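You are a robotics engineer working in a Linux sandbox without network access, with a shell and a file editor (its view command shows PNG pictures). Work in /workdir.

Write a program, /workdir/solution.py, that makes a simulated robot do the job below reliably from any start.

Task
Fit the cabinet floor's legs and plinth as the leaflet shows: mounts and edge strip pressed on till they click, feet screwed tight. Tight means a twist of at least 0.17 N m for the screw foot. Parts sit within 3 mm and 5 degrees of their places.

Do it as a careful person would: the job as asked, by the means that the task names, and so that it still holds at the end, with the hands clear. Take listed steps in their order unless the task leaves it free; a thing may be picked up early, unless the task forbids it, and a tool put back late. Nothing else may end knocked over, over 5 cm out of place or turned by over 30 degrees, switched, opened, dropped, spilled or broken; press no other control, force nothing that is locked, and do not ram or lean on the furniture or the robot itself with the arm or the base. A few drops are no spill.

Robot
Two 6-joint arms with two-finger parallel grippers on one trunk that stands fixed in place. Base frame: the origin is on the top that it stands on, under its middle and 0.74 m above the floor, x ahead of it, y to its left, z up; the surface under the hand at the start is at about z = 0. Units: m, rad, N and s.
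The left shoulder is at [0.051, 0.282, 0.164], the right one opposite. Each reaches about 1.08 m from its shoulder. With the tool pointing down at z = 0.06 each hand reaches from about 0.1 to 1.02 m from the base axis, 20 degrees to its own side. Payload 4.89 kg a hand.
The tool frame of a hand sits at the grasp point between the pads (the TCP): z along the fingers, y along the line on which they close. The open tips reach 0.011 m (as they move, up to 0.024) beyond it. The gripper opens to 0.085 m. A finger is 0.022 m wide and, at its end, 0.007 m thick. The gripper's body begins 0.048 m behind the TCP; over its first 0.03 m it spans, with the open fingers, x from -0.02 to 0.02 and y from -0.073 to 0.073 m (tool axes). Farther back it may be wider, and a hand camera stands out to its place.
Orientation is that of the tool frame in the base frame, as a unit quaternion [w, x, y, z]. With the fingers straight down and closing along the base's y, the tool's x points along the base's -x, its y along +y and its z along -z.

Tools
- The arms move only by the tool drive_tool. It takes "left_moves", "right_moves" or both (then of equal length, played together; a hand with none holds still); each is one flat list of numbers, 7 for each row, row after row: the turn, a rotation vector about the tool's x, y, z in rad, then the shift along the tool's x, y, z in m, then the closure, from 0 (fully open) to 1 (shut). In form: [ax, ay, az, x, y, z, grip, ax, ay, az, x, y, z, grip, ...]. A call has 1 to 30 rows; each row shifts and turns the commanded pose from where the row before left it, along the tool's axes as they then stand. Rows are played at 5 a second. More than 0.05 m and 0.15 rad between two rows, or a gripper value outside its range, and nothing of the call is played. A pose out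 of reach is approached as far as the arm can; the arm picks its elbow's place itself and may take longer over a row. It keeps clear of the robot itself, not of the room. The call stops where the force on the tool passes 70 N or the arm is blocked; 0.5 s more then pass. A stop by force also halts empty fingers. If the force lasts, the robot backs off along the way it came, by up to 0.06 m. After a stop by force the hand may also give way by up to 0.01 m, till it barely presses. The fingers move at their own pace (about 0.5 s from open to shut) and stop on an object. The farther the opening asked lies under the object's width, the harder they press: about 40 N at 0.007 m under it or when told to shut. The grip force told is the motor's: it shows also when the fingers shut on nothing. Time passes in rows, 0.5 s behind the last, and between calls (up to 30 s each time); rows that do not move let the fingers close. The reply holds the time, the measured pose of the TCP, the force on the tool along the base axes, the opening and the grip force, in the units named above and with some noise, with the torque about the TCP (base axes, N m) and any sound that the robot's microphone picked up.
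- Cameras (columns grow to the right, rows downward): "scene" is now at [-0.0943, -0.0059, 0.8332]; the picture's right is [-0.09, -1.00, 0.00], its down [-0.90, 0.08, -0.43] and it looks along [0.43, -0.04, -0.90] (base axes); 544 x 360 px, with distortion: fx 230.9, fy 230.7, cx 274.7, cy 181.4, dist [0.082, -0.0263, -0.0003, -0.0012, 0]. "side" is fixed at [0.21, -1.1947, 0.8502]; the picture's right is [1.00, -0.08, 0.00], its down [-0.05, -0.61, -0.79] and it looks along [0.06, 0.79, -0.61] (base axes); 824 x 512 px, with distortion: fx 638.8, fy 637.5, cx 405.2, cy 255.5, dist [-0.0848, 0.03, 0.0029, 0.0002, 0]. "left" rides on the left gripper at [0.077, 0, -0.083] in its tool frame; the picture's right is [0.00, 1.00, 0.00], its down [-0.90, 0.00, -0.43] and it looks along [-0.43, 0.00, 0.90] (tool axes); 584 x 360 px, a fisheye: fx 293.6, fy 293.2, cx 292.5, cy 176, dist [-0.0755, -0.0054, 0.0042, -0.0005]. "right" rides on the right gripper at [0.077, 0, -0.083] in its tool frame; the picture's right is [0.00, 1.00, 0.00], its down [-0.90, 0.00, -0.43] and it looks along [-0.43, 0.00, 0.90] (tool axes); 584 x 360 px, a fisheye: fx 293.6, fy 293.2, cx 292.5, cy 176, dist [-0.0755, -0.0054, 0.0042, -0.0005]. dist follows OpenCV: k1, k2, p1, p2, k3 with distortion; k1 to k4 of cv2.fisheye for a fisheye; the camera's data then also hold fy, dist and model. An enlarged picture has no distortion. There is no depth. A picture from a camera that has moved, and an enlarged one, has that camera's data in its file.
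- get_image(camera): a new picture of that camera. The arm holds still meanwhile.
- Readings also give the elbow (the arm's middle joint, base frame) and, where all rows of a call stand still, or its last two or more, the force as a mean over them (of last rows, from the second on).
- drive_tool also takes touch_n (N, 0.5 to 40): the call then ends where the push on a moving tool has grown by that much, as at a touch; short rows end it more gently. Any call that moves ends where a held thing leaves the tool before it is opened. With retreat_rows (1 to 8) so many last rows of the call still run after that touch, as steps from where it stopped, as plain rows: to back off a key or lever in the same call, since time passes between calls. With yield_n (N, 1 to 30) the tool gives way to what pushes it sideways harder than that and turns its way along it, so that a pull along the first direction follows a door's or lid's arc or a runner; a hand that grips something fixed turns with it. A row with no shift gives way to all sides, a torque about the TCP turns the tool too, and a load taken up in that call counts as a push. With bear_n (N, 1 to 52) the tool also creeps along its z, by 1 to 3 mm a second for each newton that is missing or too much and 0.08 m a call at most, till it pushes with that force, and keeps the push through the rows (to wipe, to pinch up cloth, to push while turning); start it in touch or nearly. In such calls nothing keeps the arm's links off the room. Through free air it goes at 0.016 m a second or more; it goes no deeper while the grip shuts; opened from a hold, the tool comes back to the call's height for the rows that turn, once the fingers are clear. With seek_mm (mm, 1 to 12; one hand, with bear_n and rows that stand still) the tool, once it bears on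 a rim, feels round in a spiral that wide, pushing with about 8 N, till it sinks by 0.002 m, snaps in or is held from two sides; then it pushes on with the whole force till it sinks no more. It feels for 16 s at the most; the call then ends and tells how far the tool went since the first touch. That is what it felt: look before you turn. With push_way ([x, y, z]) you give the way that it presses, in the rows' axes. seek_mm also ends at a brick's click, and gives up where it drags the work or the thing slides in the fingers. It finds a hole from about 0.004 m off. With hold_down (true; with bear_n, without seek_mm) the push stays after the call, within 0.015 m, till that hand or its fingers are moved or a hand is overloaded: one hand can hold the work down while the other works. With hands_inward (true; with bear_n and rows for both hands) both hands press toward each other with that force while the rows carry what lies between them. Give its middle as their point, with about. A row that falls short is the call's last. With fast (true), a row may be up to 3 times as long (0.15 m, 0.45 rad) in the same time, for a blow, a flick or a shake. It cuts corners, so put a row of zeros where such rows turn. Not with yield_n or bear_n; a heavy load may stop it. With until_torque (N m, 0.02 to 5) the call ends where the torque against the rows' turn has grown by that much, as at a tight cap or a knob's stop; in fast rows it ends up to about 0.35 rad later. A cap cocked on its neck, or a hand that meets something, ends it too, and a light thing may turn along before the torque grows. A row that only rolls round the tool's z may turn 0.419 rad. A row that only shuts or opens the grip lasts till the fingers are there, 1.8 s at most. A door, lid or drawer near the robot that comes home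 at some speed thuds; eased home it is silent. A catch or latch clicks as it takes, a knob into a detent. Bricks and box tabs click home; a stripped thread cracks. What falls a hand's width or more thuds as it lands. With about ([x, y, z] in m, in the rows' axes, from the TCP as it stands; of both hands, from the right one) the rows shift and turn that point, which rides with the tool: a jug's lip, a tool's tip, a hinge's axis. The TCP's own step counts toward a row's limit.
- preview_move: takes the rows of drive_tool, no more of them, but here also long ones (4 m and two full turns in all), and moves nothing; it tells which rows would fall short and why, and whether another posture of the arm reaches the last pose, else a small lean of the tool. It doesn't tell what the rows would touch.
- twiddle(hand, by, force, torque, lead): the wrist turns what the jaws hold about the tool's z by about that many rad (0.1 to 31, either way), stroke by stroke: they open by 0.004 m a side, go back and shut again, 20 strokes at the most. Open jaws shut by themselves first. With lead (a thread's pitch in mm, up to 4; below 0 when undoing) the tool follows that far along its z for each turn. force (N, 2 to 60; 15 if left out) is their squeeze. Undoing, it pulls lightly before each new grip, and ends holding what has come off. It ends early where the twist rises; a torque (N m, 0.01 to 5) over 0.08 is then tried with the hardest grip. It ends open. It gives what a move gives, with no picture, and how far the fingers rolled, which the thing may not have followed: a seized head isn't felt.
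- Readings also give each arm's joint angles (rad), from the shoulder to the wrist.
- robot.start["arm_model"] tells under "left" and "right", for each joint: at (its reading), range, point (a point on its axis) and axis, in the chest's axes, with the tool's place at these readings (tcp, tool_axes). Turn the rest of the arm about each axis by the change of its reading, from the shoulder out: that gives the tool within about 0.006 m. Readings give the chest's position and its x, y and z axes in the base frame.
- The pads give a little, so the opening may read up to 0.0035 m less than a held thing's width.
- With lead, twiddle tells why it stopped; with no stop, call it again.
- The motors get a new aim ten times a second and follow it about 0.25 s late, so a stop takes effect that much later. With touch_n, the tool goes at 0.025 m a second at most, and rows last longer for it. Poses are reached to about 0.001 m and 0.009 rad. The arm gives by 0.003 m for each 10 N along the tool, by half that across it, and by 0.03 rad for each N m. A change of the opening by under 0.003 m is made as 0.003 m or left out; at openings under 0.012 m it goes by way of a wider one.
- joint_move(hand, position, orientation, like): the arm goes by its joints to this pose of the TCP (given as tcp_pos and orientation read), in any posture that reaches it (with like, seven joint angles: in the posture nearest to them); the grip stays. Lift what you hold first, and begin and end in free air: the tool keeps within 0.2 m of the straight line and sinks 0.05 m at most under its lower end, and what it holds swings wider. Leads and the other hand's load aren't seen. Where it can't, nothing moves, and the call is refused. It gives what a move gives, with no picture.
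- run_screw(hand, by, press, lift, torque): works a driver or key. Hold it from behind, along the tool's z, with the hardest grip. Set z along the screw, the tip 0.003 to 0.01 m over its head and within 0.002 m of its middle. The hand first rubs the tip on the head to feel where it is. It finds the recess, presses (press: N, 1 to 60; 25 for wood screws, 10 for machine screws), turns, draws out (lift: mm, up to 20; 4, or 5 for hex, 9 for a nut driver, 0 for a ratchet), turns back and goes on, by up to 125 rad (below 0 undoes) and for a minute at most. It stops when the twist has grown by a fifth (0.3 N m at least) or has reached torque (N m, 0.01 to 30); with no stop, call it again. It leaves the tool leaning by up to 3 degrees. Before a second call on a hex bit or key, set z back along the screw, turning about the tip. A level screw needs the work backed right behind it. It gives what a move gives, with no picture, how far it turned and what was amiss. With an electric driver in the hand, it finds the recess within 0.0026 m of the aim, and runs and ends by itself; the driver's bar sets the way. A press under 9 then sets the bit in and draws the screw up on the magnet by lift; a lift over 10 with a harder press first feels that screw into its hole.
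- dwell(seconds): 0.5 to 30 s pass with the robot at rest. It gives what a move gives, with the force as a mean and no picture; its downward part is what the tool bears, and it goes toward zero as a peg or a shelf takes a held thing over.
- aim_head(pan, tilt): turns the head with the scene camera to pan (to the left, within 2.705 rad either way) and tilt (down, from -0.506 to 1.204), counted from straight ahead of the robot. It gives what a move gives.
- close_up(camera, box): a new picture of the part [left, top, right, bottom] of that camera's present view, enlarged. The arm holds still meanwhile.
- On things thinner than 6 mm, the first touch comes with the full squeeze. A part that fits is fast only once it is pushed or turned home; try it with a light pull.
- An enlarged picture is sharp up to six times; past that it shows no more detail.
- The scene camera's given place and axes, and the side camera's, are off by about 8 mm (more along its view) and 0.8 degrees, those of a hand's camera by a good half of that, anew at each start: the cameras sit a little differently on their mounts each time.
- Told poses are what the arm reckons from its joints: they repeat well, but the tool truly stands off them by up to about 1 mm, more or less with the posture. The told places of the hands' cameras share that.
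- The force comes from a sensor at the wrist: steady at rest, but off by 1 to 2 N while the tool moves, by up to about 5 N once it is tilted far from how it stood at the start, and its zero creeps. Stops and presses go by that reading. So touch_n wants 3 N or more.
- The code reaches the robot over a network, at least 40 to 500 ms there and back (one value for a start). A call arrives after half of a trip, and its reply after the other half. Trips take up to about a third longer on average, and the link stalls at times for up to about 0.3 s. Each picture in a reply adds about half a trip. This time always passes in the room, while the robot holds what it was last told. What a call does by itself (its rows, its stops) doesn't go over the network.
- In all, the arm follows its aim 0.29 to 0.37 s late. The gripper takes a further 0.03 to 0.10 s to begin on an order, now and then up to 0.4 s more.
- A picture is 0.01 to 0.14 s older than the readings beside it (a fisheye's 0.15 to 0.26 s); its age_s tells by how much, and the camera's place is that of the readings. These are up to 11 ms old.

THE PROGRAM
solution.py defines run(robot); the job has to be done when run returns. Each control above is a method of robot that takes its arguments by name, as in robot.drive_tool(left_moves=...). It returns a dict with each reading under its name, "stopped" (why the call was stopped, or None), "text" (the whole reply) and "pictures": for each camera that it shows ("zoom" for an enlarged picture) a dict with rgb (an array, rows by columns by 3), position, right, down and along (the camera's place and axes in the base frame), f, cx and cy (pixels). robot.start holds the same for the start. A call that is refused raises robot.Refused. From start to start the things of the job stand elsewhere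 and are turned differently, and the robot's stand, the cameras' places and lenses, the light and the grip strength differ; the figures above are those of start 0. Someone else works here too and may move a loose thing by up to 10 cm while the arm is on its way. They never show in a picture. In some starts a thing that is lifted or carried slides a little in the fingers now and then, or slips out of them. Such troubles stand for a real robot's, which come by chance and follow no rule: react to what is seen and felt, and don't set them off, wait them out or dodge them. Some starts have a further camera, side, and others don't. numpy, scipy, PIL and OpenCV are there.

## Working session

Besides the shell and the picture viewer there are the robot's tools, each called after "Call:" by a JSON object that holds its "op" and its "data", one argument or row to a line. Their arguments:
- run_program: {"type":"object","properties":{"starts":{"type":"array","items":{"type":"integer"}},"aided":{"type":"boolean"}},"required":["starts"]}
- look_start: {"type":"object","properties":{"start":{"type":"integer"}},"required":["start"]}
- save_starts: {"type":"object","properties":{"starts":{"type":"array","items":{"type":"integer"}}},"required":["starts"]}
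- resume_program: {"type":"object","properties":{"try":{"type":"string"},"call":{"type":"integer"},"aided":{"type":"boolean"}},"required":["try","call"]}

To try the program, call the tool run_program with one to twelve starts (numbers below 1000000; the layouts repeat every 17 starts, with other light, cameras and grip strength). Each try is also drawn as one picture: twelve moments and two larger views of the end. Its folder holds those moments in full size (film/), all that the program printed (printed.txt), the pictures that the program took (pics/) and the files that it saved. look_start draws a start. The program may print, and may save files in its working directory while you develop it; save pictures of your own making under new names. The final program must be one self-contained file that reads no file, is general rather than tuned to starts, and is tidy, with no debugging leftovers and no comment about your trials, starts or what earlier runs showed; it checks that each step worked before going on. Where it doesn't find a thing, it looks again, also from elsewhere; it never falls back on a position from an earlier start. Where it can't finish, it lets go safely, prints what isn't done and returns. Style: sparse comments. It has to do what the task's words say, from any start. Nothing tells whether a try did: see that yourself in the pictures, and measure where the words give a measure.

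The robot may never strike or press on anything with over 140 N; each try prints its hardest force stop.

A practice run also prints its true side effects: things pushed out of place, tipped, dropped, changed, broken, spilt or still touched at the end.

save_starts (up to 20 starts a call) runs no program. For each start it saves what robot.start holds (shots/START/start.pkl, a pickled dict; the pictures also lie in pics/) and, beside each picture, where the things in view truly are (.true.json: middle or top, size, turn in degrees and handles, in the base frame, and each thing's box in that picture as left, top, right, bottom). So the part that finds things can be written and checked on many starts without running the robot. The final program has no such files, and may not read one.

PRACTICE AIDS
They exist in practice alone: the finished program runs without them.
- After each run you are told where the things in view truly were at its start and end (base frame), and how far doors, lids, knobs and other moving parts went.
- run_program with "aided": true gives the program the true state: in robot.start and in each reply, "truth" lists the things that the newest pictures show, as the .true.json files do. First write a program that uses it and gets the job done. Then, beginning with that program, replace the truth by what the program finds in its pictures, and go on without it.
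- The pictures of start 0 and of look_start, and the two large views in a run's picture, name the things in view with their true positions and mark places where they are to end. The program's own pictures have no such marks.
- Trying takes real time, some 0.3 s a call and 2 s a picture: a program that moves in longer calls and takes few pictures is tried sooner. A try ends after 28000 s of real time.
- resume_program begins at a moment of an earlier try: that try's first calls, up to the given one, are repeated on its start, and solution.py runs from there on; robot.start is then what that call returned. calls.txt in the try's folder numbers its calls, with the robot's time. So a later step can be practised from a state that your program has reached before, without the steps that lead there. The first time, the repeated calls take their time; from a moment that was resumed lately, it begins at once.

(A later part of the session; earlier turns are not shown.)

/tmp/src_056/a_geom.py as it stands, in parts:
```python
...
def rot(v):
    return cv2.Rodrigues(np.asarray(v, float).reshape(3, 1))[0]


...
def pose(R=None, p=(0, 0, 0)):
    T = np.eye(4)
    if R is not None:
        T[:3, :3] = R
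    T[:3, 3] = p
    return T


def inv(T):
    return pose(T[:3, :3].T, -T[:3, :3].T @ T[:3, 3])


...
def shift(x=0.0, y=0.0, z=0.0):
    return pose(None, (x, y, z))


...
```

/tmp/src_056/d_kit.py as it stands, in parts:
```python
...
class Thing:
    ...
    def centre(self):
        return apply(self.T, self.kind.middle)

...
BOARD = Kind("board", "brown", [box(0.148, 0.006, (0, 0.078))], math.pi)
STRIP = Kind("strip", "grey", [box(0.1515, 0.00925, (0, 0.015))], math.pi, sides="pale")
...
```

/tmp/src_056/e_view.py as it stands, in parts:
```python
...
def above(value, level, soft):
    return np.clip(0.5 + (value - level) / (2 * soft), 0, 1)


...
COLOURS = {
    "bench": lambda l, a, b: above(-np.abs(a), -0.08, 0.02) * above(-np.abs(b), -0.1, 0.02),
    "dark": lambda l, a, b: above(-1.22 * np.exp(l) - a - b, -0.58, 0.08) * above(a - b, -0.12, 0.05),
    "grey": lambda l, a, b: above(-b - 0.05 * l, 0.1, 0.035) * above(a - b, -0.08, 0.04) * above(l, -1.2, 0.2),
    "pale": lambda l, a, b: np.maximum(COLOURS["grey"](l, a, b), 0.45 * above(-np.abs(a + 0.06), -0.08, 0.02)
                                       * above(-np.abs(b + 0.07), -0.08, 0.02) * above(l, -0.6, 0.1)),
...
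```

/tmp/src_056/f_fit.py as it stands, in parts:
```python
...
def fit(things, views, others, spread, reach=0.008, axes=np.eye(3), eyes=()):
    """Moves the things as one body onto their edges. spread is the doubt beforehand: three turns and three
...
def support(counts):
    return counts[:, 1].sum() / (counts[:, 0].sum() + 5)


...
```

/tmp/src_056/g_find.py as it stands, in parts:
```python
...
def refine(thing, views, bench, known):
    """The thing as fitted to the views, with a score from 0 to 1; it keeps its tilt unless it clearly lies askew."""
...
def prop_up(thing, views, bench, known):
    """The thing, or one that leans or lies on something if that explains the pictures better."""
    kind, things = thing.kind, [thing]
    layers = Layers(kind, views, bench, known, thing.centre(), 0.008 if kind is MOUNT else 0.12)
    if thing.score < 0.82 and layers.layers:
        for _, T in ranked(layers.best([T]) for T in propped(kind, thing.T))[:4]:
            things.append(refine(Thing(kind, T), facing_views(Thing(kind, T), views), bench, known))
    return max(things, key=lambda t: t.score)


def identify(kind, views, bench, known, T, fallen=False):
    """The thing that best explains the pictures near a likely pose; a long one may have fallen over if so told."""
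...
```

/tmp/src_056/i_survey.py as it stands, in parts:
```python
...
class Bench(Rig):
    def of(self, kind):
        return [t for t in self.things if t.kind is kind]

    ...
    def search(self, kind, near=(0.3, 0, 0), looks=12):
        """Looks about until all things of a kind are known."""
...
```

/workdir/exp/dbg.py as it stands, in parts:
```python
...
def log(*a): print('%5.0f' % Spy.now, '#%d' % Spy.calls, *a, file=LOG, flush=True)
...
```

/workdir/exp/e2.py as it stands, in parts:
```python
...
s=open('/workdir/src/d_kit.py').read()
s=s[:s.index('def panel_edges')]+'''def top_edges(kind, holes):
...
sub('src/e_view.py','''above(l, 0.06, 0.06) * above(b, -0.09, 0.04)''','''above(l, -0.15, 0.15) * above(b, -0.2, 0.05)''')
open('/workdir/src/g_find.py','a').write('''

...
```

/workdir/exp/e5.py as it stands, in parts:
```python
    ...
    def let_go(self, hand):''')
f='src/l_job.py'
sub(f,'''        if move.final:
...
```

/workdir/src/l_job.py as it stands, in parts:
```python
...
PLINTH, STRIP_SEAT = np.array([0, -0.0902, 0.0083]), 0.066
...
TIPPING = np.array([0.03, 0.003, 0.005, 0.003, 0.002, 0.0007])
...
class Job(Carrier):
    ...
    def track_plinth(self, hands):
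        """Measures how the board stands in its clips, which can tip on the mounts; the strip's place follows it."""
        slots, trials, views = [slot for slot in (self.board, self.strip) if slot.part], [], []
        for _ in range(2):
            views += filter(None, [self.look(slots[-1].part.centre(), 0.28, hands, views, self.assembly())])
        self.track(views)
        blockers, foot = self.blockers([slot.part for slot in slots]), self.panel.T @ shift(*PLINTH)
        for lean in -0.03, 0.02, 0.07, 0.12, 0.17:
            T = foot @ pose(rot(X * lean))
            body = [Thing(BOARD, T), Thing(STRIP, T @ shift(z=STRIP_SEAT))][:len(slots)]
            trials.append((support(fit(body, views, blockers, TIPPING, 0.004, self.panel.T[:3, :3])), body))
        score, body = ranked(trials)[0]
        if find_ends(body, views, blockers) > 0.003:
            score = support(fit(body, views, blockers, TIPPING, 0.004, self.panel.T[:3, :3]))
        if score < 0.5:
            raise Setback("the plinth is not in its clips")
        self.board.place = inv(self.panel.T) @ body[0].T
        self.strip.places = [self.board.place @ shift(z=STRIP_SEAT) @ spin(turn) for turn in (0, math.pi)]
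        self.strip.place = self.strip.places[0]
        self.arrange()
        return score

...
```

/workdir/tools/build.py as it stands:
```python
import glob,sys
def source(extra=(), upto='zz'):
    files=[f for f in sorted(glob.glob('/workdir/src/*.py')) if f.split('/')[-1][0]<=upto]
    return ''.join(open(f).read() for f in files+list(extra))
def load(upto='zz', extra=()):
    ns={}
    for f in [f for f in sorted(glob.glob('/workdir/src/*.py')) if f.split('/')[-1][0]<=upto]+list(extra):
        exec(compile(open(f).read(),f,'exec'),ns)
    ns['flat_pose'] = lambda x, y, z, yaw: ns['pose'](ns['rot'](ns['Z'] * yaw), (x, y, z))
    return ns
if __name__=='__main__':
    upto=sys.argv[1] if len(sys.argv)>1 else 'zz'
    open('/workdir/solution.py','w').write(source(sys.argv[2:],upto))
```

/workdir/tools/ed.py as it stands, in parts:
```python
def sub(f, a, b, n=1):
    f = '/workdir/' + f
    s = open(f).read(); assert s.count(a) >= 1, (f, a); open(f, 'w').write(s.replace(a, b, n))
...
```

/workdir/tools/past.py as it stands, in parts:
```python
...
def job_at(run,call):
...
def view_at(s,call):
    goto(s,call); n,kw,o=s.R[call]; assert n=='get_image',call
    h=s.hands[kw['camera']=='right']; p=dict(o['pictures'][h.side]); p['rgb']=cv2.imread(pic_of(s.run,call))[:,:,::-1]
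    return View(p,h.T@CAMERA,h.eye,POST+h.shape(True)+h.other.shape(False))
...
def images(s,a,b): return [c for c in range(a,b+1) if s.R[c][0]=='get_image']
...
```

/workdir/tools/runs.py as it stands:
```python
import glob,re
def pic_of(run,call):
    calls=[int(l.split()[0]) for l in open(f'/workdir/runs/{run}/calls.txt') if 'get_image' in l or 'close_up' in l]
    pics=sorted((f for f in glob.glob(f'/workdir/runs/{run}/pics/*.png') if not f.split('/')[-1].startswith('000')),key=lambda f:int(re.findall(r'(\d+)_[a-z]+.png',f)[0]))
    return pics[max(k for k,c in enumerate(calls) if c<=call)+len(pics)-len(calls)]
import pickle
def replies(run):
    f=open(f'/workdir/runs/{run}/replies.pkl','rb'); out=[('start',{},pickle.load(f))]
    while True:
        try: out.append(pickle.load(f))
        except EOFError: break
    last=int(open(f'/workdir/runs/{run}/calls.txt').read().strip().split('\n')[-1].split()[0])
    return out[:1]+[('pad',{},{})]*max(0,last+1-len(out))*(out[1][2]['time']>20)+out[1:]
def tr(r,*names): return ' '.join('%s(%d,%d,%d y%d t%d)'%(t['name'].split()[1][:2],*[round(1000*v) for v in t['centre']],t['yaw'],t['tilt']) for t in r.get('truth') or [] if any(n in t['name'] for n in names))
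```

View /workdir/v/a.png

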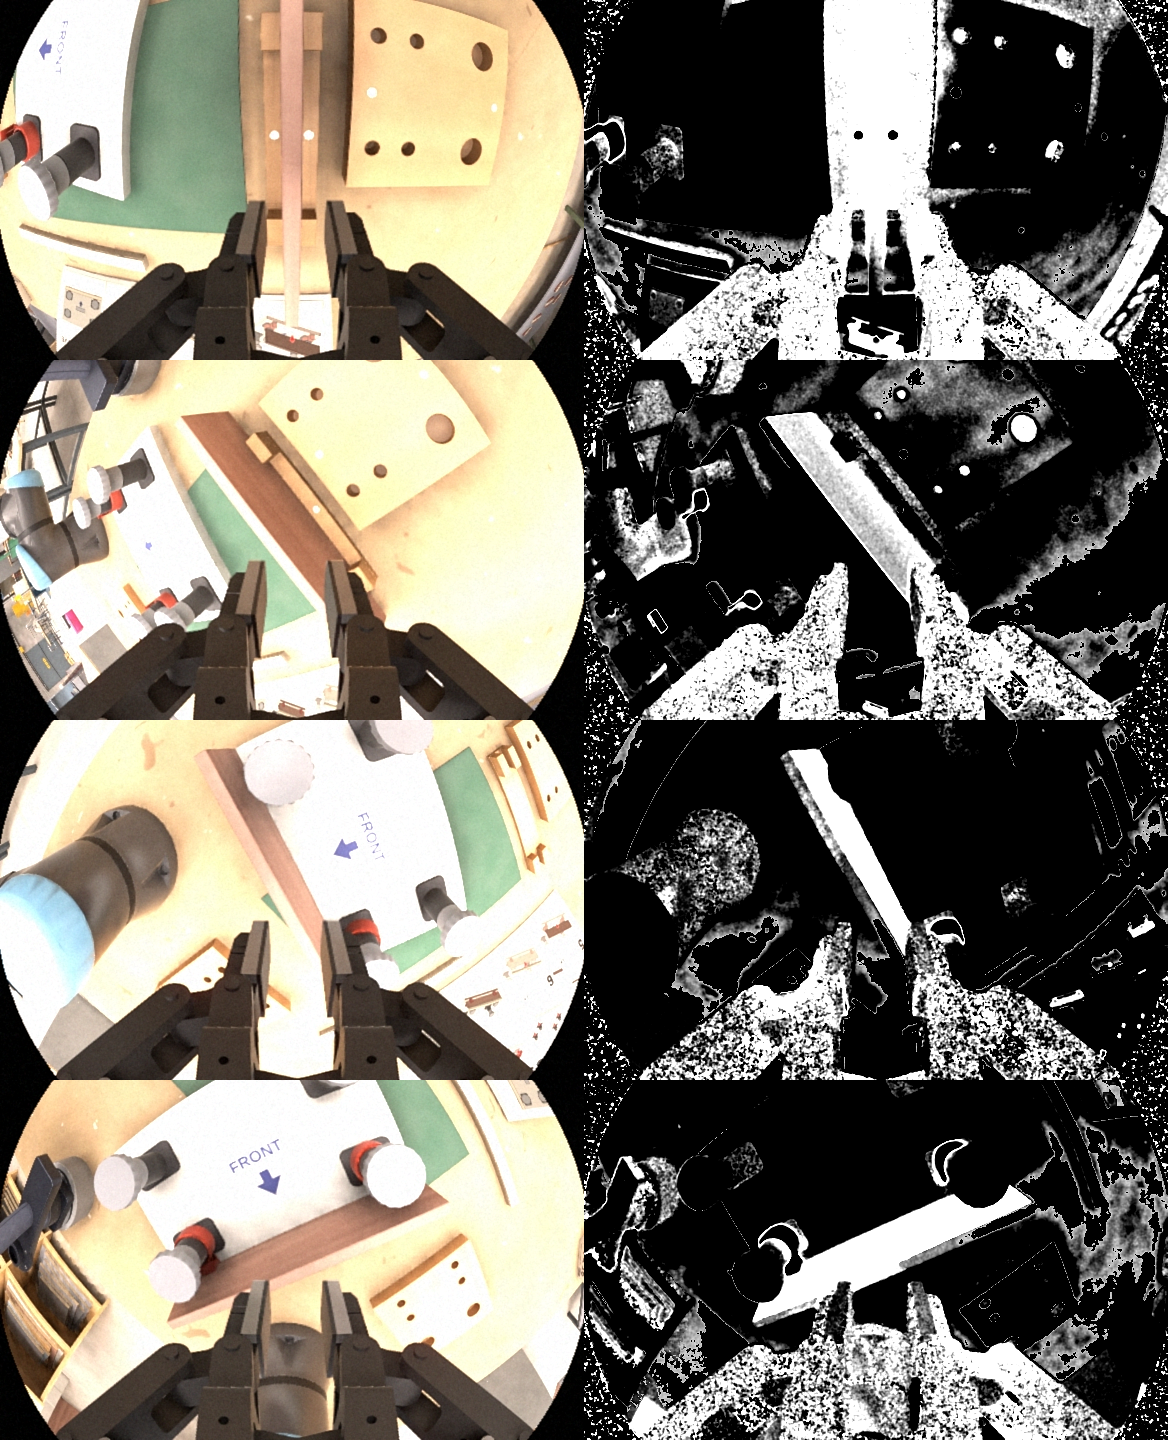

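```bash
cd /workdir && cat > exp/r11.py <<'E'
import sys,glob,re,os,numpy as np
rows=[]
for d in sorted(sum([glob.glob('runs/%s_*'%r) for r in sys.argv[1:]],[])):
    for l in open(d+'/log.txt'):
        m=re.search(r'#(\d+) track_plinth ([\d.]+) err \(([-\d.]+),([-\d.]+),([-\d.]+)\) yaw ([-\d.]+) tilt ([\d.]+)/(\d+) off .* lean ([-\d.]+)',l)
        if m:
            v=list(map(float,m.groups())); rows.append((os.path.basename(d),v))
print(len(rows))
for d,v in rows:
    if abs(v[8]-v[7])>1.6 or np.linalg.norm(v[2:5])>2.6: print(d,v)
print(sorted(v[8] for d,v in rows)[:8])
E
python exp/r11.py 045 046 049 050 051 056; grep -hE "(review|inspect).*" runs/0{45,46,49,50,51,56}_*/log.txt | grep "review board" | cut -c1-120; grep -n "BOARD\b\|sides" src/d_kit.py
```

```text
181
046_start75 [1361.0, 0.98, -2.6, -0.6, 1.5, -0.0, 0.7, 1.0, 0.5]
049_start77 [499.0, 0.9, 5.2, 1.7, 0.6, -0.5, 2.7, 6.0, -2.7]
050_start87 [541.0, 0.7, -4.5, 21.2, 1.3, 0.3, 9.3, 7.0, 9.1]
050_start87 [565.0, 0.67, -6.1, 37.0, 1.4, -0.8, 9.0, 7.0, 8.8]
050_start87 [629.0, 0.84, -6.8, 53.6, 3.5, 0.5, 5.0, 8.0, 4.7]
050_start87 [706.0, 0.58, -4.4, 56.4, 2.3, 0.1, 10.1, 9.0, 9.9]
050_start87 [719.0, 0.55, -5.1, 55.4, 2.4, 0.0, 9.2, 9.0, 8.8]
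050_start87 [797.0, 0.54, -3.1, 55.2, 2.8, 0.6, 7.7, 9.0, 7.7]
050_start87 [819.0, 0.52, -6.4, 55.1, 0.9, -0.4, 7.3, 7.0, 6.9]
050_start87 [839.0, 0.5, -4.9, 54.7, 1.7, 0.9, 5.4, 8.0, 5.2]
050_start87 [859.0, 0.52, -4.5, 55.1, 1.9, 0.8, 5.1, 7.0, 4.8]
050_start87 [882.0, 0.56, -5.3, 54.6, 0.5, -0.4, 8.4, 8.0, 8.3]
050_start87 [905.0, 0.54, -5.8, 54.6, 0.8, -0.5, 7.8, 8.0, 7.6]
050_start87 [929.0, 0.55, -5.5, 55.1, 0.6, -0.1, 7.9, 7.0, 7.8]
050_start87 [951.0, 0.56, -4.9, 55.2, 0.5, -0.9, 8.6, 8.0, 8.5]
050_start87 [967.0, 0.59, -5.7, 52.6, 2.0, 0.0, 8.2, 8.0, 7.9]
050_start87 [1044.0, 0.53, -4.8, 53.1, 2.1, 0.4, 11.8, 12.0, 11.7]
050_start87 [1061.0, 0.58, -5.8, 54.7, 2.3, -0.4, 13.0, 12.0, 13.0]
050_start87 [1083.0, 0.59, -5.3, 52.8, 2.1, -0.1, 13.4, 12.0, 13.4]
050_start87 [1102.0, 0.55, -5.0, 53.6, 1.8, -0.2, 13.0, 12.0, 13.1]
050_start87 [1124.0, 0.57, -5.0, 52.9, 1.7, -0.4, 13.5, 13.0, 13.5]
050_start87 [1147.0, 0.55, 4.1, 54.0, 2.8, -0.5, 1.1, 12.0, -1.1]
050_start87 [1151.0, 0.62, -5.5, 53.8, 2.1, -0.3, 13.8, 12.0, 13.8]
050_start87 [1211.0, 0.61, 4.7, 55.0, 3.7, -0.6, 0.6, 12.0, -0.7]
050_start87 [1236.0, 0.59, -5.1, 50.5, 1.7, -0.4, 10.0, 9.0, 9.7]
050_start87 [1249.0, 0.63, -3.7, 50.6, 1.4, 0.6, 7.6, 8.0, 7.1]
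050_start87 [1272.0, 0.53, -4.9, 54.5, 2.7, -0.4, 7.6, 8.0, 7.5]
050_start87 [1294.0, 0.6, -5.5, 54.3, 1.6, -1.1, 8.3, 8.0, 8.2]
050_start87 [1320.0, 0.62, -3.9, 51.8, 1.5, -0.4, 7.9, 8.0, 7.8]
050_start87 [1342.0, 0.55, -5.3, 54.6, 2.3, -0.2, 8.1, 8.0, 8.0]
050_start87 [1362.0, 0.51, -4.9, 54.5, 2.0, -0.4, 7.7, 8.0, 7.6]
051_start95 [507.0, 0.81, -1.6, 7.7, -0.0, 0.6, 6.3, 7.0, 5.9]
051_start95 [584.0, 0.62, -1.0, 2.3, 1.2, 0.2, 6.8, 7.0, 6.7]
051_start95 [596.0, 0.62, -3.2, 17.8, 0.2, 0.3, 8.9, 9.0, 8.6]
051_start95 [608.0, 0.65, -2.9, 21.7, -0.5, 0.4, 6.9, 8.0, 6.6]
051_start95 [628.0, 0.81, -1.6, 12.7, -0.3, 0.5, 6.7, 7.0, 6.2]
051_start95 [650.0, 0.77, -1.6, 12.4, 0.3, 0.6, 6.3, 7.0, 5.8]
051_start95 [668.0, 0.82, -1.3, 12.2, 0.1, 0.6, 6.5, 7.0, 6.0]
051_start95 [686.0, 0.79, -1.8, 12.5, -0.2, 0.5, 6.6, 7.0, 6.0]
051_start95 [705.0, 0.68, -2.2, 12.3, -0.0, 0.6, 6.9, 7.0, 6.3]
051_start95 [727.0, 0.81, -2.0, 11.7, -0.2, 0.6, 6.8, 8.0, 6.3]
051_start95 [746.0, 0.69, -2.0, 12.2, -0.2, 0.6, 6.8, 7.0, 6.3]
051_start95 [758.0, 0.61, -2.4, 11.5, -0.2, 0.3, 9.0, 8.0, 8.6]
051_start95 [770.0, 0.63, -2.3, 11.9, -0.2, 0.3, 8.9, 9.0, 8.5]
051_start95 [782.0, 0.67, -3.8, 11.1, 0.9, 0.2, 11.1, 9.0, 10.8]
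051_start95 [801.0, 0.82, -2.2, 13.3, -0.0, 0.6, 6.5, 7.0, 6.0]
051_start95 [819.0, 0.83, -2.0, 12.2, 0.0, 0.6, 6.5, 7.0, 6.0]
051_start95 [838.0, 0.72, -2.5, 12.0, 0.4, 0.6, 6.9, 7.0, 6.4]
051_start95 [858.0, 0.65, -2.2, 12.5, -0.1, 0.5, 8.8, 9.0, 8.3]
051_start95 [877.0, 0.81, -2.1, 12.7, -0.0, 0.5, 6.7, 7.0, 6.2]
051_start95 [897.0, 0.61, -1.5, 12.9, -0.1, 0.6, 7.4, 8.0, 6.8]
051_start95 [919.0, 0.77, -1.8, 12.5, 0.0, 0.6, 6.7, 7.0, 6.1]
051_start95 [931.0, 0.64, -0.5, 13.5, -0.9, 0.4, 6.3, 9.0, 6.0]
051_start95 [943.0, 0.66, -1.4, 13.3, -0.2, 0.3, 7.0, 9.0, 6.7]
051_start95 [955.0, 0.63, -2.2, 13.0, -0.1, 0.3, 8.9, 9.0, 8.6]
051_start95 [994.0, 0.62, -1.8, 14.0, -0.2, 0.6, 6.9, 8.0, 6.5]
051_start95 [1014.0, 0.78, -5.0, 23.9, -0.2, 0.5, 6.5, 7.0, 6.0]
051_start95 [1035.0, 0.62, 0.4, 14.8, -0.3, 0.8, 5.4, 8.0, 4.9]
051_start95 [1057.0, 0.83, -2.9, 13.8, -0.1, 0.5, 6.4, 7.0, 5.9]
051_start95 [1077.0, 0.8, -2.6, 12.9, 0.0, 0.5, 6.2, 7.0, 5.6]
056_start103 [600.0, 0.87, 6.0, 4.4, 1.5, -0.4, 2.8, 6.0, -2.9]
[-2.9, -2.7, -1.1, -0.7, 0.1, 0.1, 0.2, 0.2]
  259 #130 review board True err (-0.5,-0.7,0.4) yaw 0.0 tilt 0.1/0 z [-0.  0.  1.] 
  375 #185 review board True err (-0.3,-0.7,0.5) yaw 0.0 tilt 0.1/0 z [ 0. -0.  1.] 
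  636 #276 review board True err (-0.6,-0.1,0.0) yaw 0.0 tilt 0.4/0 z [-0.  0.  1.] 
  499 #227 review board True err (0.1,0.2,-0.5) yaw -0.1 tilt 0.2/0 z [-0.  0.  1.] 
 1032 #441 review board True err (-0.4,0.1,-0.5) yaw 0.1 tilt 0.0/0 z [0. 0. 1.] 
 1453 #507 review board False err (205.2,-5.5,-9.2) yaw -0.8 tilt 28.3/27 z [0.1 0.5 0.9] [3.1s]
 2938 #607 review board False err (123.0,-2.6,0.2) yaw -0.3 tilt 26.2/27 z [0.  0.4 0.9] [4.0s]
 3154 #631 review board False err (-0.2,0.3,0.9) yaw -0.4 tilt 27.5/27 z [0.  0.5 0.9] [4.1s]
 3256 #645 review board True err (15.9,-0.2,0.0) yaw -0.4 tilt 28.3/27 z [0.  0.5 0.9] [4.1s]
  378 #163 review board True err (0.0,-0.1,-0.2) yaw 0.0 tilt 0.2/0 z [-0. -0.  1.] 
  472 #226 review board True err (-0.2,-0.4,-0.4) yaw 0.0 tilt 0.1/0 z [0. 0. 1.] 
  599 #296 review board True err (-0.5,-0.3,-0.3) yaw -0.1 tilt 0.2/0 z [ 0. -0.  1.] 
 1144 #569 review board True err (-0.1,0.2,-0.6) yaw -0.0 tilt 0.3/0 z [0. 0. 1.] 
  864 #425 review board True err (0.3,0.4,-0.2) yaw 0.1 tilt 0.1/0 z [-0. -0.  1.] 
 1064 #509 review board True err (-0.5,0.3,-0.2) yaw 0.4 tilt 0.3/0 z [-0. -0.  1.] [9.9s]
  472 #251 review board True err (0.4,0.4,0.2) yaw -0.1 tilt 0.0/0 z [0. 0. 1.] 
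  763 #399 review board True err (0.1,0.4,-0.3) yaw -0.1 tilt 0.2/0 z [-0. -0.  1.] 
  688 #305 review board True err (0.7,-0.2,0.3) yaw -0.1 tilt 0.1/0 z [-0. -0.  1.] 
  748 #335 review board True err (0.5,-0.0,0.1) yaw -0.1 tilt 0.1/0 z [-0.  0.  1.] 
 1192 #534 review board True err (0.9,7.7,-0.7) yaw 0.2 tilt 7.7/7 z [-0.  -0.1  1. ] [5.0s]
 1242 #554 review board True err (-0.2,-0.5,1.0) yaw 0.3 tilt 7.7/8 z [0.  0.1 1. ] [4.9s]
  460 #246 review board True err (-0.2,-0.2,-0.1) yaw -0.1 tilt 0.1/0 z [-0. -0.  1.] 
  152 #56 review board True err (-0.3,0.3,0.2) yaw -0.0 tilt 0.1/0 z [0. 0. 1.] 
  285 #110 review board True err (-0.4,0.1,0.1) yaw 0.0 tilt 0.3/0 z [-0.  0.  1.] 
  671 #302 review board True err (0.1,0.1,-0.3) yaw 0.0 tilt 0.1/0 z [0. 0. 1.] 
  284 #157 review board True err (-1.0,0.2,1.0) yaw -0.0 tilt 0.2/0 z [-0.  0.  1.] 
  529 #332 review board True err (-1.1,-0.1,1.2) yaw 0.0 tilt 0.3/0 z [-0. -0.  1.] 
  753 #484 review board True err (-1.5,-1.3,1.9) yaw -0.1 tilt 0.2/0 z [-0.  0.  1.] 
  961 #622 review board True err (-1.9,-1.3,1.9) yaw -0.2 tilt 0.1/0 z [-0. -0.  1.] 
 1149 #767 review board True err (-2.4,-0.5,2.4) yaw -0.1 tilt 0.1/0 z [-0. -0.  1.] 
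 1359 #917 review board True err (0.0,-1.2,1.1) yaw -0.0 tilt 0.4/0 z [-0. -0.  1.] 
  605 #264 review board True err (-0.2,-0.1,-0.1) yaw 0.0 tilt 0.1/0 z [0. 0. 1.] 
  523 #227 review board True err (0.4,0.6,0.3) yaw 0.1 tilt 0.6/0 z [-0. -0.  1.] 
 1019 #431 review board True err (0.2,0.3,0.0) yaw 0.1 tilt 0.1/0 z [ 0. -0.  1.] 
  270 #97 review board True err (0.2,-0.5,-0.2) yaw -0.1 tilt 0.4/0 z [-0. -0.  1.] 
  494 #194 review board True err (0.3,-0.8,0.5) yaw -0.1 tilt 0.3/0 z [-0.  0.  1.] 
 1280 #551 review board True err (-1.0,1.9,-5.6) yaw -0.1 tilt 8.4/0 z [-0.   0.1  1. ] [3.4s]
 1305 #562 review board True err (-1.7,1.6,-6.2) yaw -0.1 tilt 7.8/0 z [-0.   0.1  1. ] [3.4s]
 1324 #569 review board True err (-0.6,-0.3,0.2) yaw -0.1 tilt 0.1/0 z [-0.  0.  1.] [3.1s]
 1070 #489 review board True err (0.1,0.9,0.7) yaw -0.1 tilt 0.1/0 z [-0. -0.  1.] [3.3s]
  214 #86 review board True err (-0.0,0.4,-0.1) yaw -0.0 tilt 0.1/0 z [-0. -0.  1.] 
8:    def __init__(self, name, colour, solids, period, count=1, sides=None):
10:        self.sides = sides or colour
62:BOARD = Kind("board", "brown", [box(0.148, 0.006, (0, 0.078))], math.pi)
63:STRIP = Kind("strip", "grey", [box(0.1515, 0.00925, (0, 0.015))], math.pi, sides="pale")
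70:LONG, PARTS = (BOARD, STRIP), (MOUNT, CLIP, FOOT, BOARD, STRIP)
76:BOARD.rests = [BOARD.resting(np.eye(3), 0.008)] + [BOARD.resting(tipped(roll)) for roll in (0, 90, 30, -30, 60, -60)]
94:# These rims also show against the slab's own side: the panel's brown front and all sides of a block.
```

```bash
cd /workdir && cat > exp/q3.py <<'E'
import sys,re; sys.path.insert(0,'/workdir/tools')
from past import *
brown=COLOURS['brown']
COLOURS['gloss']=lambda l,a,b: np.maximum(brown(l,a,b),0.45*above(a+0.1,0,0.03)*above(a-b,-0.03,0.02)*above(l,-0.25,0.1))
def trial(s,views,sides,pen):
    BOARD.sides=sides
    slots=[k for k in (s.board,s.strip) if k.part]; trials=[]
    blockers, foot = s.blockers([slot.part for slot in slots]), s.panel.T @ shift(*PLINTH)
    for lean in -0.03, 0.02, 0.07, 0.12, 0.17:
        T = foot @ pose(rot(X * lean))
        body = [Thing(BOARD, T), Thing(STRIP, T @ shift(z=STRIP_SEAT))][:len(slots)]
        sc=support(fit(body, views, blockers, TIPPING, 0.004, s.panel.T[:3, :3]))
        trials.append((sc,-math.degrees(math.asin((inv(s.panel.T)@body[0].T)[1,2]))))
    return trials
for d in sorted(sum([glob.glob('/workdir/runs/%s*'%r) for r in sys.argv[1:]],[])):
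    run=os.path.basename(d)
    if run in('050_start87','051_start95'): continue
    for l in open(d+'/log.txt'):
        m=re.search(r'#(\d+) track_plinth ([\d.]+) err .* tilt ([\d.]+)/(\d+) off .* lean ([-\d.]+)',l)
        if m and os.path.exists(f'{d}/ck_{m[1]}.pkl'):
            c=int(m[1]); s=job_at(run,c); views=[view_at(s,k) for k in images(s,c-6,c)[-2:]]
            out=[]
            for sides in 'brown','gloss':
                t=trial(s,views,sides,0); b=max(t); o=max([x for x in t if abs(x[1]-b[1])>2],default=(0,0))
                out.append('%s %.2f/%.1f next %.2f/%.1f'%(sides,*b,*o))
            print(run,c,'strip' if s.strip.part else 'board','true',m[4],*out,flush=True)
E
export OMP_NUM_THREADS=1; (python exp/q3.py 049 050 > /tmp/q3a.txt 2>&1 &) ; python exp/q3.py 051 056 > /tmp/q3b.txt 2>&1; sleep 5; cat /tmp/q3a.txt /tmp/q3b.txt | awk '$3=="board"'; cat /tmp/q3a.txt /tmp/q3b.txt | awk '$3=="strip"' | awk '{split($7,a,"/"); split($9,b,"/"); split($11,c,"/"); split($13,d,"/"); if (a[1]-b[1]<0.15 || c[1]-d[1]<0.15) print}'
```

```text
049_start76 447 board true 6 brown 0.93/5.9 next 0.83/-2.4 gloss 0.93/6.0 next 0.83/-2.5
049_start77 499 board true 6 brown 0.90/-2.7 next 0.85/6.3 gloss 0.91/-2.9 next 0.84/6.1
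049_start78 464 board true 7 brown 0.94/6.0 next 0.83/-2.4 gloss 0.94/6.0 next 0.86/-2.5
049_start79 489 board true 6 brown 0.96/6.0 next 0.69/-2.5 gloss 0.96/6.0 next 0.70/-2.8
049_start80 450 board true 6 brown 0.93/6.4 next 0.58/-1.6 gloss 0.91/6.5 next 0.60/-1.5
049_start81 475 board true 7 brown 0.95/6.2 next 0.30/0.7 gloss 0.96/6.3 next 0.29/-2.3
049_start82 472 board true 7 brown 0.92/6.1 next 0.85/-2.5 gloss 0.92/6.2 next 0.87/-2.5
049_start83 486 board true 6 brown 0.95/5.6 next 0.29/1.4 gloss 0.95/5.6 next 0.30/-2.9
049_start84 467 board true 7 brown 0.97/6.0 next 0.29/-2.0 gloss 0.97/6.3 next 0.30/-1.8
049_start85 466 board true 6 brown 0.96/5.7 next 0.64/-2.7 gloss 0.96/5.7 next 0.65/-2.7
049_start86 513 board true 7 brown 0.91/6.2 next 0.88/-2.6 gloss 0.91/6.2 next 0.89/-2.6
050_start88 491 board true 6 brown 0.93/6.0 next 0.61/-1.5 gloss 0.93/6.0 next 0.61/-1.5
050_start89 572 board true 6 brown 0.96/5.9 next 0.88/-2.7 gloss 0.96/5.9 next 0.92/-2.6
050_start90 504 board true 6 brown 0.93/6.1 next 0.60/-2.0 gloss 0.93/6.2 next 0.61/-2.0
050_start91 512 board true 7 brown 0.90/6.0 next 0.50/2.1 gloss 0.90/6.3 next 0.50/1.7
050_start92 496 board true 6 brown 0.93/5.9 next 0.49/-3.2 gloss 0.94/5.7 next 0.54/-3.3
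050_start93 451 board true 7 brown 0.93/7.3 next 0.83/-1.7 gloss 0.93/7.3 next 0.85/-1.9
050_start94 586 board true 6 brown 0.96/5.9 next 0.90/-2.8 gloss 0.96/5.9 next 0.91/-2.8
050_start95 532 board true 6 brown 0.89/6.3 next 0.68/-2.5 gloss 0.91/5.7 next 0.72/-2.4
050_start96 479 board true 6 brown 0.97/5.5 next 0.59/-1.3 gloss 0.97/5.5 next 0.61/-1.3
050_start97 511 board true 6 brown 0.95/5.8 next 0.60/-2.0 gloss 0.95/5.8 next 0.61/-2.0
050_start98 525 board true 7 brown 0.94/6.4 next 0.41/-2.6 gloss 0.93/6.4 next 0.43/-2.6
051_start100 468 board true 7 brown 0.95/6.0 next 0.30/1.7 gloss 0.94/6.0 next 0.29/-1.0
051_start101 483 board true 7 brown 0.95/5.9 next 0.31/-2.0 gloss 0.95/5.8 next 0.33/-2.1
051_start102 473 board true 7 brown 0.97/6.5 next 0.66/-2.4 gloss 0.97/6.5 next 0.67/-2.4
051_start104 475 board true 6 brown 0.90/5.8 next 0.43/1.4 gloss 0.95/5.6 next 0.52/10.8
051_start105 471 board true 6 brown 0.95/6.0 next 0.64/-2.3 gloss 0.95/5.8 next 0.64/-2.3
051_start106 474 board true 6 brown 0.94/6.2 next 0.84/-2.4 gloss 0.94/6.2 next 0.85/-2.4
051_start107 458 board true 6 brown 0.92/5.3 next 0.57/-1.2 gloss 0.91/5.3 next 0.58/-1.1
051_start87 507 board true 7 brown 0.96/6.2 next 0.49/0.8 gloss 0.96/6.0 next 0.62/10.6
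051_start89 455 board true 6 brown 0.97/5.5 next 0.86/-3.2 gloss 0.97/5.4 next 0.89/-3.2
051_start99 468 board true 6 brown 0.92/5.4 next 0.89/-2.8 gloss 0.92/5.5 next 0.89/-2.7
056_start103 600 board true 6 brown 0.86/-2.9 next 0.73/6.3 gloss 0.86/-2.9 next 0.78/6.4
056_start108 463 board true 7 brown 0.92/6.1 next 0.45/-2.8 gloss 0.92/6.0 next 0.58/8.9
056_start109 501 board true 6 brown 0.93/5.6 next 0.50/-3.1 gloss 0.96/5.6 next 0.52/-3.4
056_start110 447 board true 6 brown 0.94/6.4 next 0.87/-2.7 gloss 0.95/6.4 next 0.89/-2.8
056_start111 512 board true 7 brown 0.94/6.1 next 0.60/-2.2 gloss 0.95/6.0 next 0.59/-2.2
056_start112 484 board true 7 brown 0.91/6.6 next 0.83/-2.1 gloss 0.91/6.1 next 0.84/-2.2
056_start113 513 board true 7 brown 0.67/6.3 next 0.46/1.7 gloss 0.76/6.3 next 0.46/1.7
056_start114 452 board true 6 brown 0.96/6.2 next 0.49/-1.0 gloss 0.96/6.2 next 0.53/-0.7
056_start115 488 board true 6 brown 0.95/5.8 next 0.83/-2.7 gloss 0.95/5.9 next 0.83/-2.7
056_start116 467 board true 6 brown 0.96/5.8 next 0.92/-2.8 gloss 0.96/5.8 next 0.92/-2.8
056_start117 479 board true 7 brown 0.97/6.5 next 0.51/4.2 gloss 0.96/6.5 next 0.50/2.9
056_start118 484 board true 7 brown 0.97/6.1 next 0.31/2.1 gloss 0.97/6.1 next 0.29/-0.3
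049_start86 551 strip true 1 brown 0.60/0.4 next 0.47/-2.1 gloss 0.68/0.4 next 0.56/-2.2
```

```bash
cd /workdir && python - <<'E'
import sys; sys.path.insert(0,'tools')
from ed import *
sub('src/l_job.py','''            trials.append((support(fit(body, views, blockers, TIPPING, 0.004, self.panel.T[:3, :3])), body))
''','''            score = support(fit(body, views, blockers, TIPPING, 0.004, self.panel.T[:3, :3]))
            trials.append((score - 10 * max(body[0].T[:3, 2] @ self.panel.T[:3, 1] - 0.015, 0), body))
''')
sub('src/l_job.py','which can tip on the mounts; the strip\'s place follows it.','which can tip outward; the strip\'s place follows it.')
E
cat > exp/q4.py <<'E'
import sys,re; sys.path.insert(0,'/workdir/tools')
from past import *
s=job_at('056_start103',546)
for calls in (547,549,551),(558,560,562),(565,567,569):
    b=s.of(BOARD)[0]; known=[t for t in s.things if t is not b]
    views=[view_at(s,c) for c in calls if s.R[c][0]=='get_image']
    show=lambda n,t:print(n,round(t.score,2),np.round(1000*t.centre(),1),np.round(t.T[:3,2],2))
    show('alone',refine(b,views[:1],s.top,known))
    i=identify(BOARD,views,s.top,known,b.T,True); show('identify',i)
    r=refine(b,views,s.top,known); show('refine',r)
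    show('prop',prop_up(max(i,r,key=lambda t:t.score),views,s.top,known))
E
OMP_NUM_THREADS=1 python exp/q4.py
```

```text
alone 0.44 [340.1  60.2  45.6] [-0.  0.  1.]
identify 0.67 [340.3  59.4  47.5] [-0.  0.  1.]
refine 0.65 [340.1  59.6  46.9] [0. 0. 1.]
prop 0.68 [338.4  61.8  41.3] [-0.    0.15  0.99]
alone 0.35 [340.1  59.3  45.9] [0. 0. 1.]
identify 0.64 [339.9  59.5  47.7] [-0.   -0.01  1.  ]
refine 0.64 [339.7  59.6  47.2] [-0.   -0.01  1.  ]
prop 0.65 [338.   61.6  41.2] [-0.    0.13  0.99]
alone 0.54 [341.3  59.6  45.8] [-0.  0.  1.]
identify 0.72 [339.4  59.7  47.2] [-0.  0.  1.]
refine 0.71 [339.4  59.7  46.8] [-0.  0.  1.]
prop 0.72 [339.4  59.7  47.2] [-0.  0.  1.]
```

```bash
cd /workdir && python - <<'E'
import sys; sys.path.insert(0,'tools')
from ed import *
sub('src/g_find.py','''bench, known))
    return max(things, key=lambda t: t.score)
''','''bench, known))
    return max(things, key=lambda t: t.score + 0.04 * (kind is BOARD and t is thing))
''')
E
OMP_NUM_THREADS=1 python exp/q4.py | grep prop; cat > exp/q5.py <<'E'
import sys,re; sys.path.insert(0,'/workdir/tools')
from past import *
for run,c in ('056_start103',600),('049_start77',499),('056_start118',520),('056_start115',543),('049_start86',551),('056_start116',467):
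    s=job_at(run,c); views=[view_at(s,k) for k in images(s,c-6,c)[-2:]]
    it=iter(views); s.look=lambda *a,**k:next(it)
    sc=s.track_plinth(s.hands); print(run,round(sc,2),np.round(-np.degrees(np.arcsin(s.board.place[1,2])),1),np.round(1000*(s.board.place[:3,3]-PLINTH),1))
E
OMP_NUM_THREADS=1 python exp/q5.py; grep -n '.\{121,\}' src/*.py; cat src/a_geom.py src/b_solid.py | head -170
```

```text
prop 0.67 [340.3  59.4  47.5] [-0.  0.  1.]
prop 0.64 [339.9  59.5  47.7] [-0.   -0.01  1.  ]
prop 0.72 [339.4  59.7  47.2] [-0.  0.  1.]
056_start103 0.73 6.3 [-1.3  1.1 -0.6]
049_start77 0.86 6.5 [-0.   0.8 -0.7]
056_start118 0.94 2.2 [-0.1 -0.3  0.6]
056_start115 0.98 1.4 [-0.6 -0.5  0.9]
049_start86 0.59 0.3 [-0.1 -1.5  0.2]
056_start116 0.96 5.9 [ 0.1  1.  -0.8]
import math
import re

import cv2
import numpy as np
from scipy.spatial.transform import Rotation

X, Y, Z = np.eye(3)


# ---------------------------------------------------------------- geometry

def unit(v):
    v = np.asarray(v, float)
    return v / np.maximum(np.linalg.norm(v, axis=-1, keepdims=True), 1e-12)


def rot(v):
    return cv2.Rodrigues(np.asarray(v, float).reshape(3, 1))[0]


def rotvec(R):
    return Rotation.from_matrix(R).as_rotvec()


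def pose(R=None, p=(0, 0, 0)):
    T = np.eye(4)
    if R is not None:
        T[:3, :3] = R
    T[:3, 3] = p
    return T


def inv(T):
    return pose(T[:3, :3].T, -T[:3, :3].T @ T[:3, 3])


def apply(T, pts):
    return np.asarray(pts, float) @ T[:3, :3].T + T[:3, 3]


def shift(x=0.0, y=0.0, z=0.0):
    return pose(None, (x, y, z))


def spin(angle):
    return pose(rot(Z * angle))


def moved(T, by):
    return pose(T[:3, :3], T[:3, 3] + by)


def heading(angle):
    return np.array([math.cos(angle), math.sin(angle), 0.0])


def yaw_of(T):
    return math.atan2(T[1, 0], T[0, 0])


def wrap(angle, period=2 * math.pi):
    return (angle + period / 2) % period - period / 2


def angle_between(a, b):
    return math.acos(float(np.clip(unit(a) @ unit(b), -1, 1)))


def frame(z, y):
    z = unit(z)
    y = unit(y - z * (y @ z))
    return np.column_stack([np.cross(y, z), y, z])


def apart(A, B):
    return np.linalg.norm(A[:3, 3] - B[:3, 3]), np.linalg.norm(rotvec(A[:3, :3].T @ B[:3, :3]))


def line(A, B, step=0.04, turn=0.13):
    dist, ang = apart(A, B)
    n = max(1, math.ceil(dist / step), math.ceil(ang / turn))
    w = rotvec(A[:3, :3].T @ B[:3, :3])
    return [pose(A[:3, :3] @ rot(w * k / n), A[:3, 3] + (B[:3, 3] - A[:3, 3]) * k / n) for k in range(1, n + 1)]


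def ring(radius, z, n=24, centre=(0, 0)):
    a = np.arange(n) * 2 * math.pi / n
    return np.column_stack([centre[0] + radius * np.cos(a), centre[1] + radius * np.sin(a), np.full(n, z)])


# ---------------------------------------------------------------- solids

class Solid:
    """A box with rounded upright edges; a cylinder and a capsule are special cases."""

    def __init__(self, T, half, corner=0.0, grow=0.0, bevel=(0.0, 0.0)):
        self.T, self.half, self.corner, self.grow, self.bevel = T, np.array(half, float), corner, grow, bevel
        self.reach = np.abs(T[:3, :3]) @ self.half + grow

    def at(self, T, grow=0.0):
        return Solid(T @ self.T, self.half, self.corner, self.grow + grow, self.bevel)

    def distance(self, pts):
        d = np.abs((pts - self.T[:3, 3]) @ self.T[:3, :3]) - self.half
        x, y, z = d[..., 0] + self.corner, d[..., 1] + self.corner, d[..., 2]
        r = np.hypot(np.maximum(x, 0), np.maximum(y, 0)) + np.minimum(np.maximum(x, y), 0) - self.corner
        return np.hypot(np.maximum(r, 0), np.maximum(z, 0)) + np.minimum(np.maximum(r, z), 0) - self.grow

    def corners(self, n=32):
        a = (np.arange(n if self.corner else 4) + 0.5) * 2 * math.pi / (n if self.corner else 4)
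        way = np.column_stack([np.cos(a), np.sin(a)])
        core, h = np.sign(way) * (self.half[:2] - self.corner), self.half[2]
        levels = []
        for sign, bevel in zip((-1, 1), self.bevel):
            levels += [(self.corner - bevel, sign * h)] + [(self.corner, sign * (h - bevel))] * (bevel > 0)
        return apply(self.T, np.vstack([np.column_stack([core + r * way, np.full(len(a), z)]) for r, z in levels]))

    def edges(self, spacing):
        """Points along all edges, each with the two faces' normals, the outward way and the edge's way."""
        v = self.corners().reshape(-1, 32 if self.corner else 4, 3)
        ahead = np.roll(v, -1, 1)
        sides, cap = unit(np.cross((ahead - v)[:-1], v[1:] - v[:-1])), self.T[:3, 2] + 0 * v[:1]
        faces = np.vstack([-cap, sides, cap])
        a, b, one, other = (np.vstack(pair).reshape(-1, 3) for pair in (
            (v, v[:-1]), (ahead, v[1:]), (faces[:-1], sides), (faces[1:], np.roll(sides, 1, 1))))
        counts = np.ceil(np.linalg.norm(b - a, axis=1) / spacing).astype(int)
        share = np.concatenate([(np.arange(n) + 0.5) / n for n in counts])
        out = np.repeat(np.stack([a, one, other, one + other, b - a], 1), counts, 0)
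        out[:, 0] += share[:, None] * out[:, 4]
        return out


def box(x, y, z, corner=0.0, bevel=(0.0, 0.0)):
    span = np.array([np.array([-s, s]) if np.isscalar(s) else s for s in (x, y, z)], float)
    return Solid(pose(None, span.mean(1)), np.abs(span[:, 1] - span[:, 0]) / 2, corner, bevel=bevel)


def cylinder(r, z, x=0.0, y=0.0, bevel=(0.0, 0.0)):
    return box((x - r, x + r), (y - r, y + r), z, r, bevel)


def capsule(a, b, r):
    along = np.subtract(b, a)
    R = frame(along, np.eye(3)[np.argmin(np.abs(along))])
    return Solid(pose(R, np.add(a, b) / 2), (0, 0, np.linalg.norm(along) / 2), grow=r)


def gaps(solids, pts, radii=0.0, most=0.05):
    """Distance of each ball from the nearest solid, capped at most."""
    shape = pts.shape[:-1]
    radii = np.broadcast_to(radii, shape).ravel()
    pts = pts.reshape(-1, 3)
    out = np.full(len(pts), most)
    x, y, z = np.ascontiguousarray(pts.T)
    span, low, high = radii + most, pts.min(0), pts.max(0)
    widest = span.max()
    for s in solids:
        c, e = s.T[:3, 3], s.reach
        if (c - e - widest > high).any() or (c + e + widest < low).any():
            continue
        near = np.flatnonzero(np.abs(y - c[1]) < span + e[1])
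        near = near[(np.abs(x[near] - c[0]) < span[near] + e[0]) & (np.abs(z[near] - c[2]) < span[near] + e[2])]
        if len(near):
            out[near] = np.minimum(out[near], s.distance(pts[near]) - radii[near])
    return out.reshape(shape)
```

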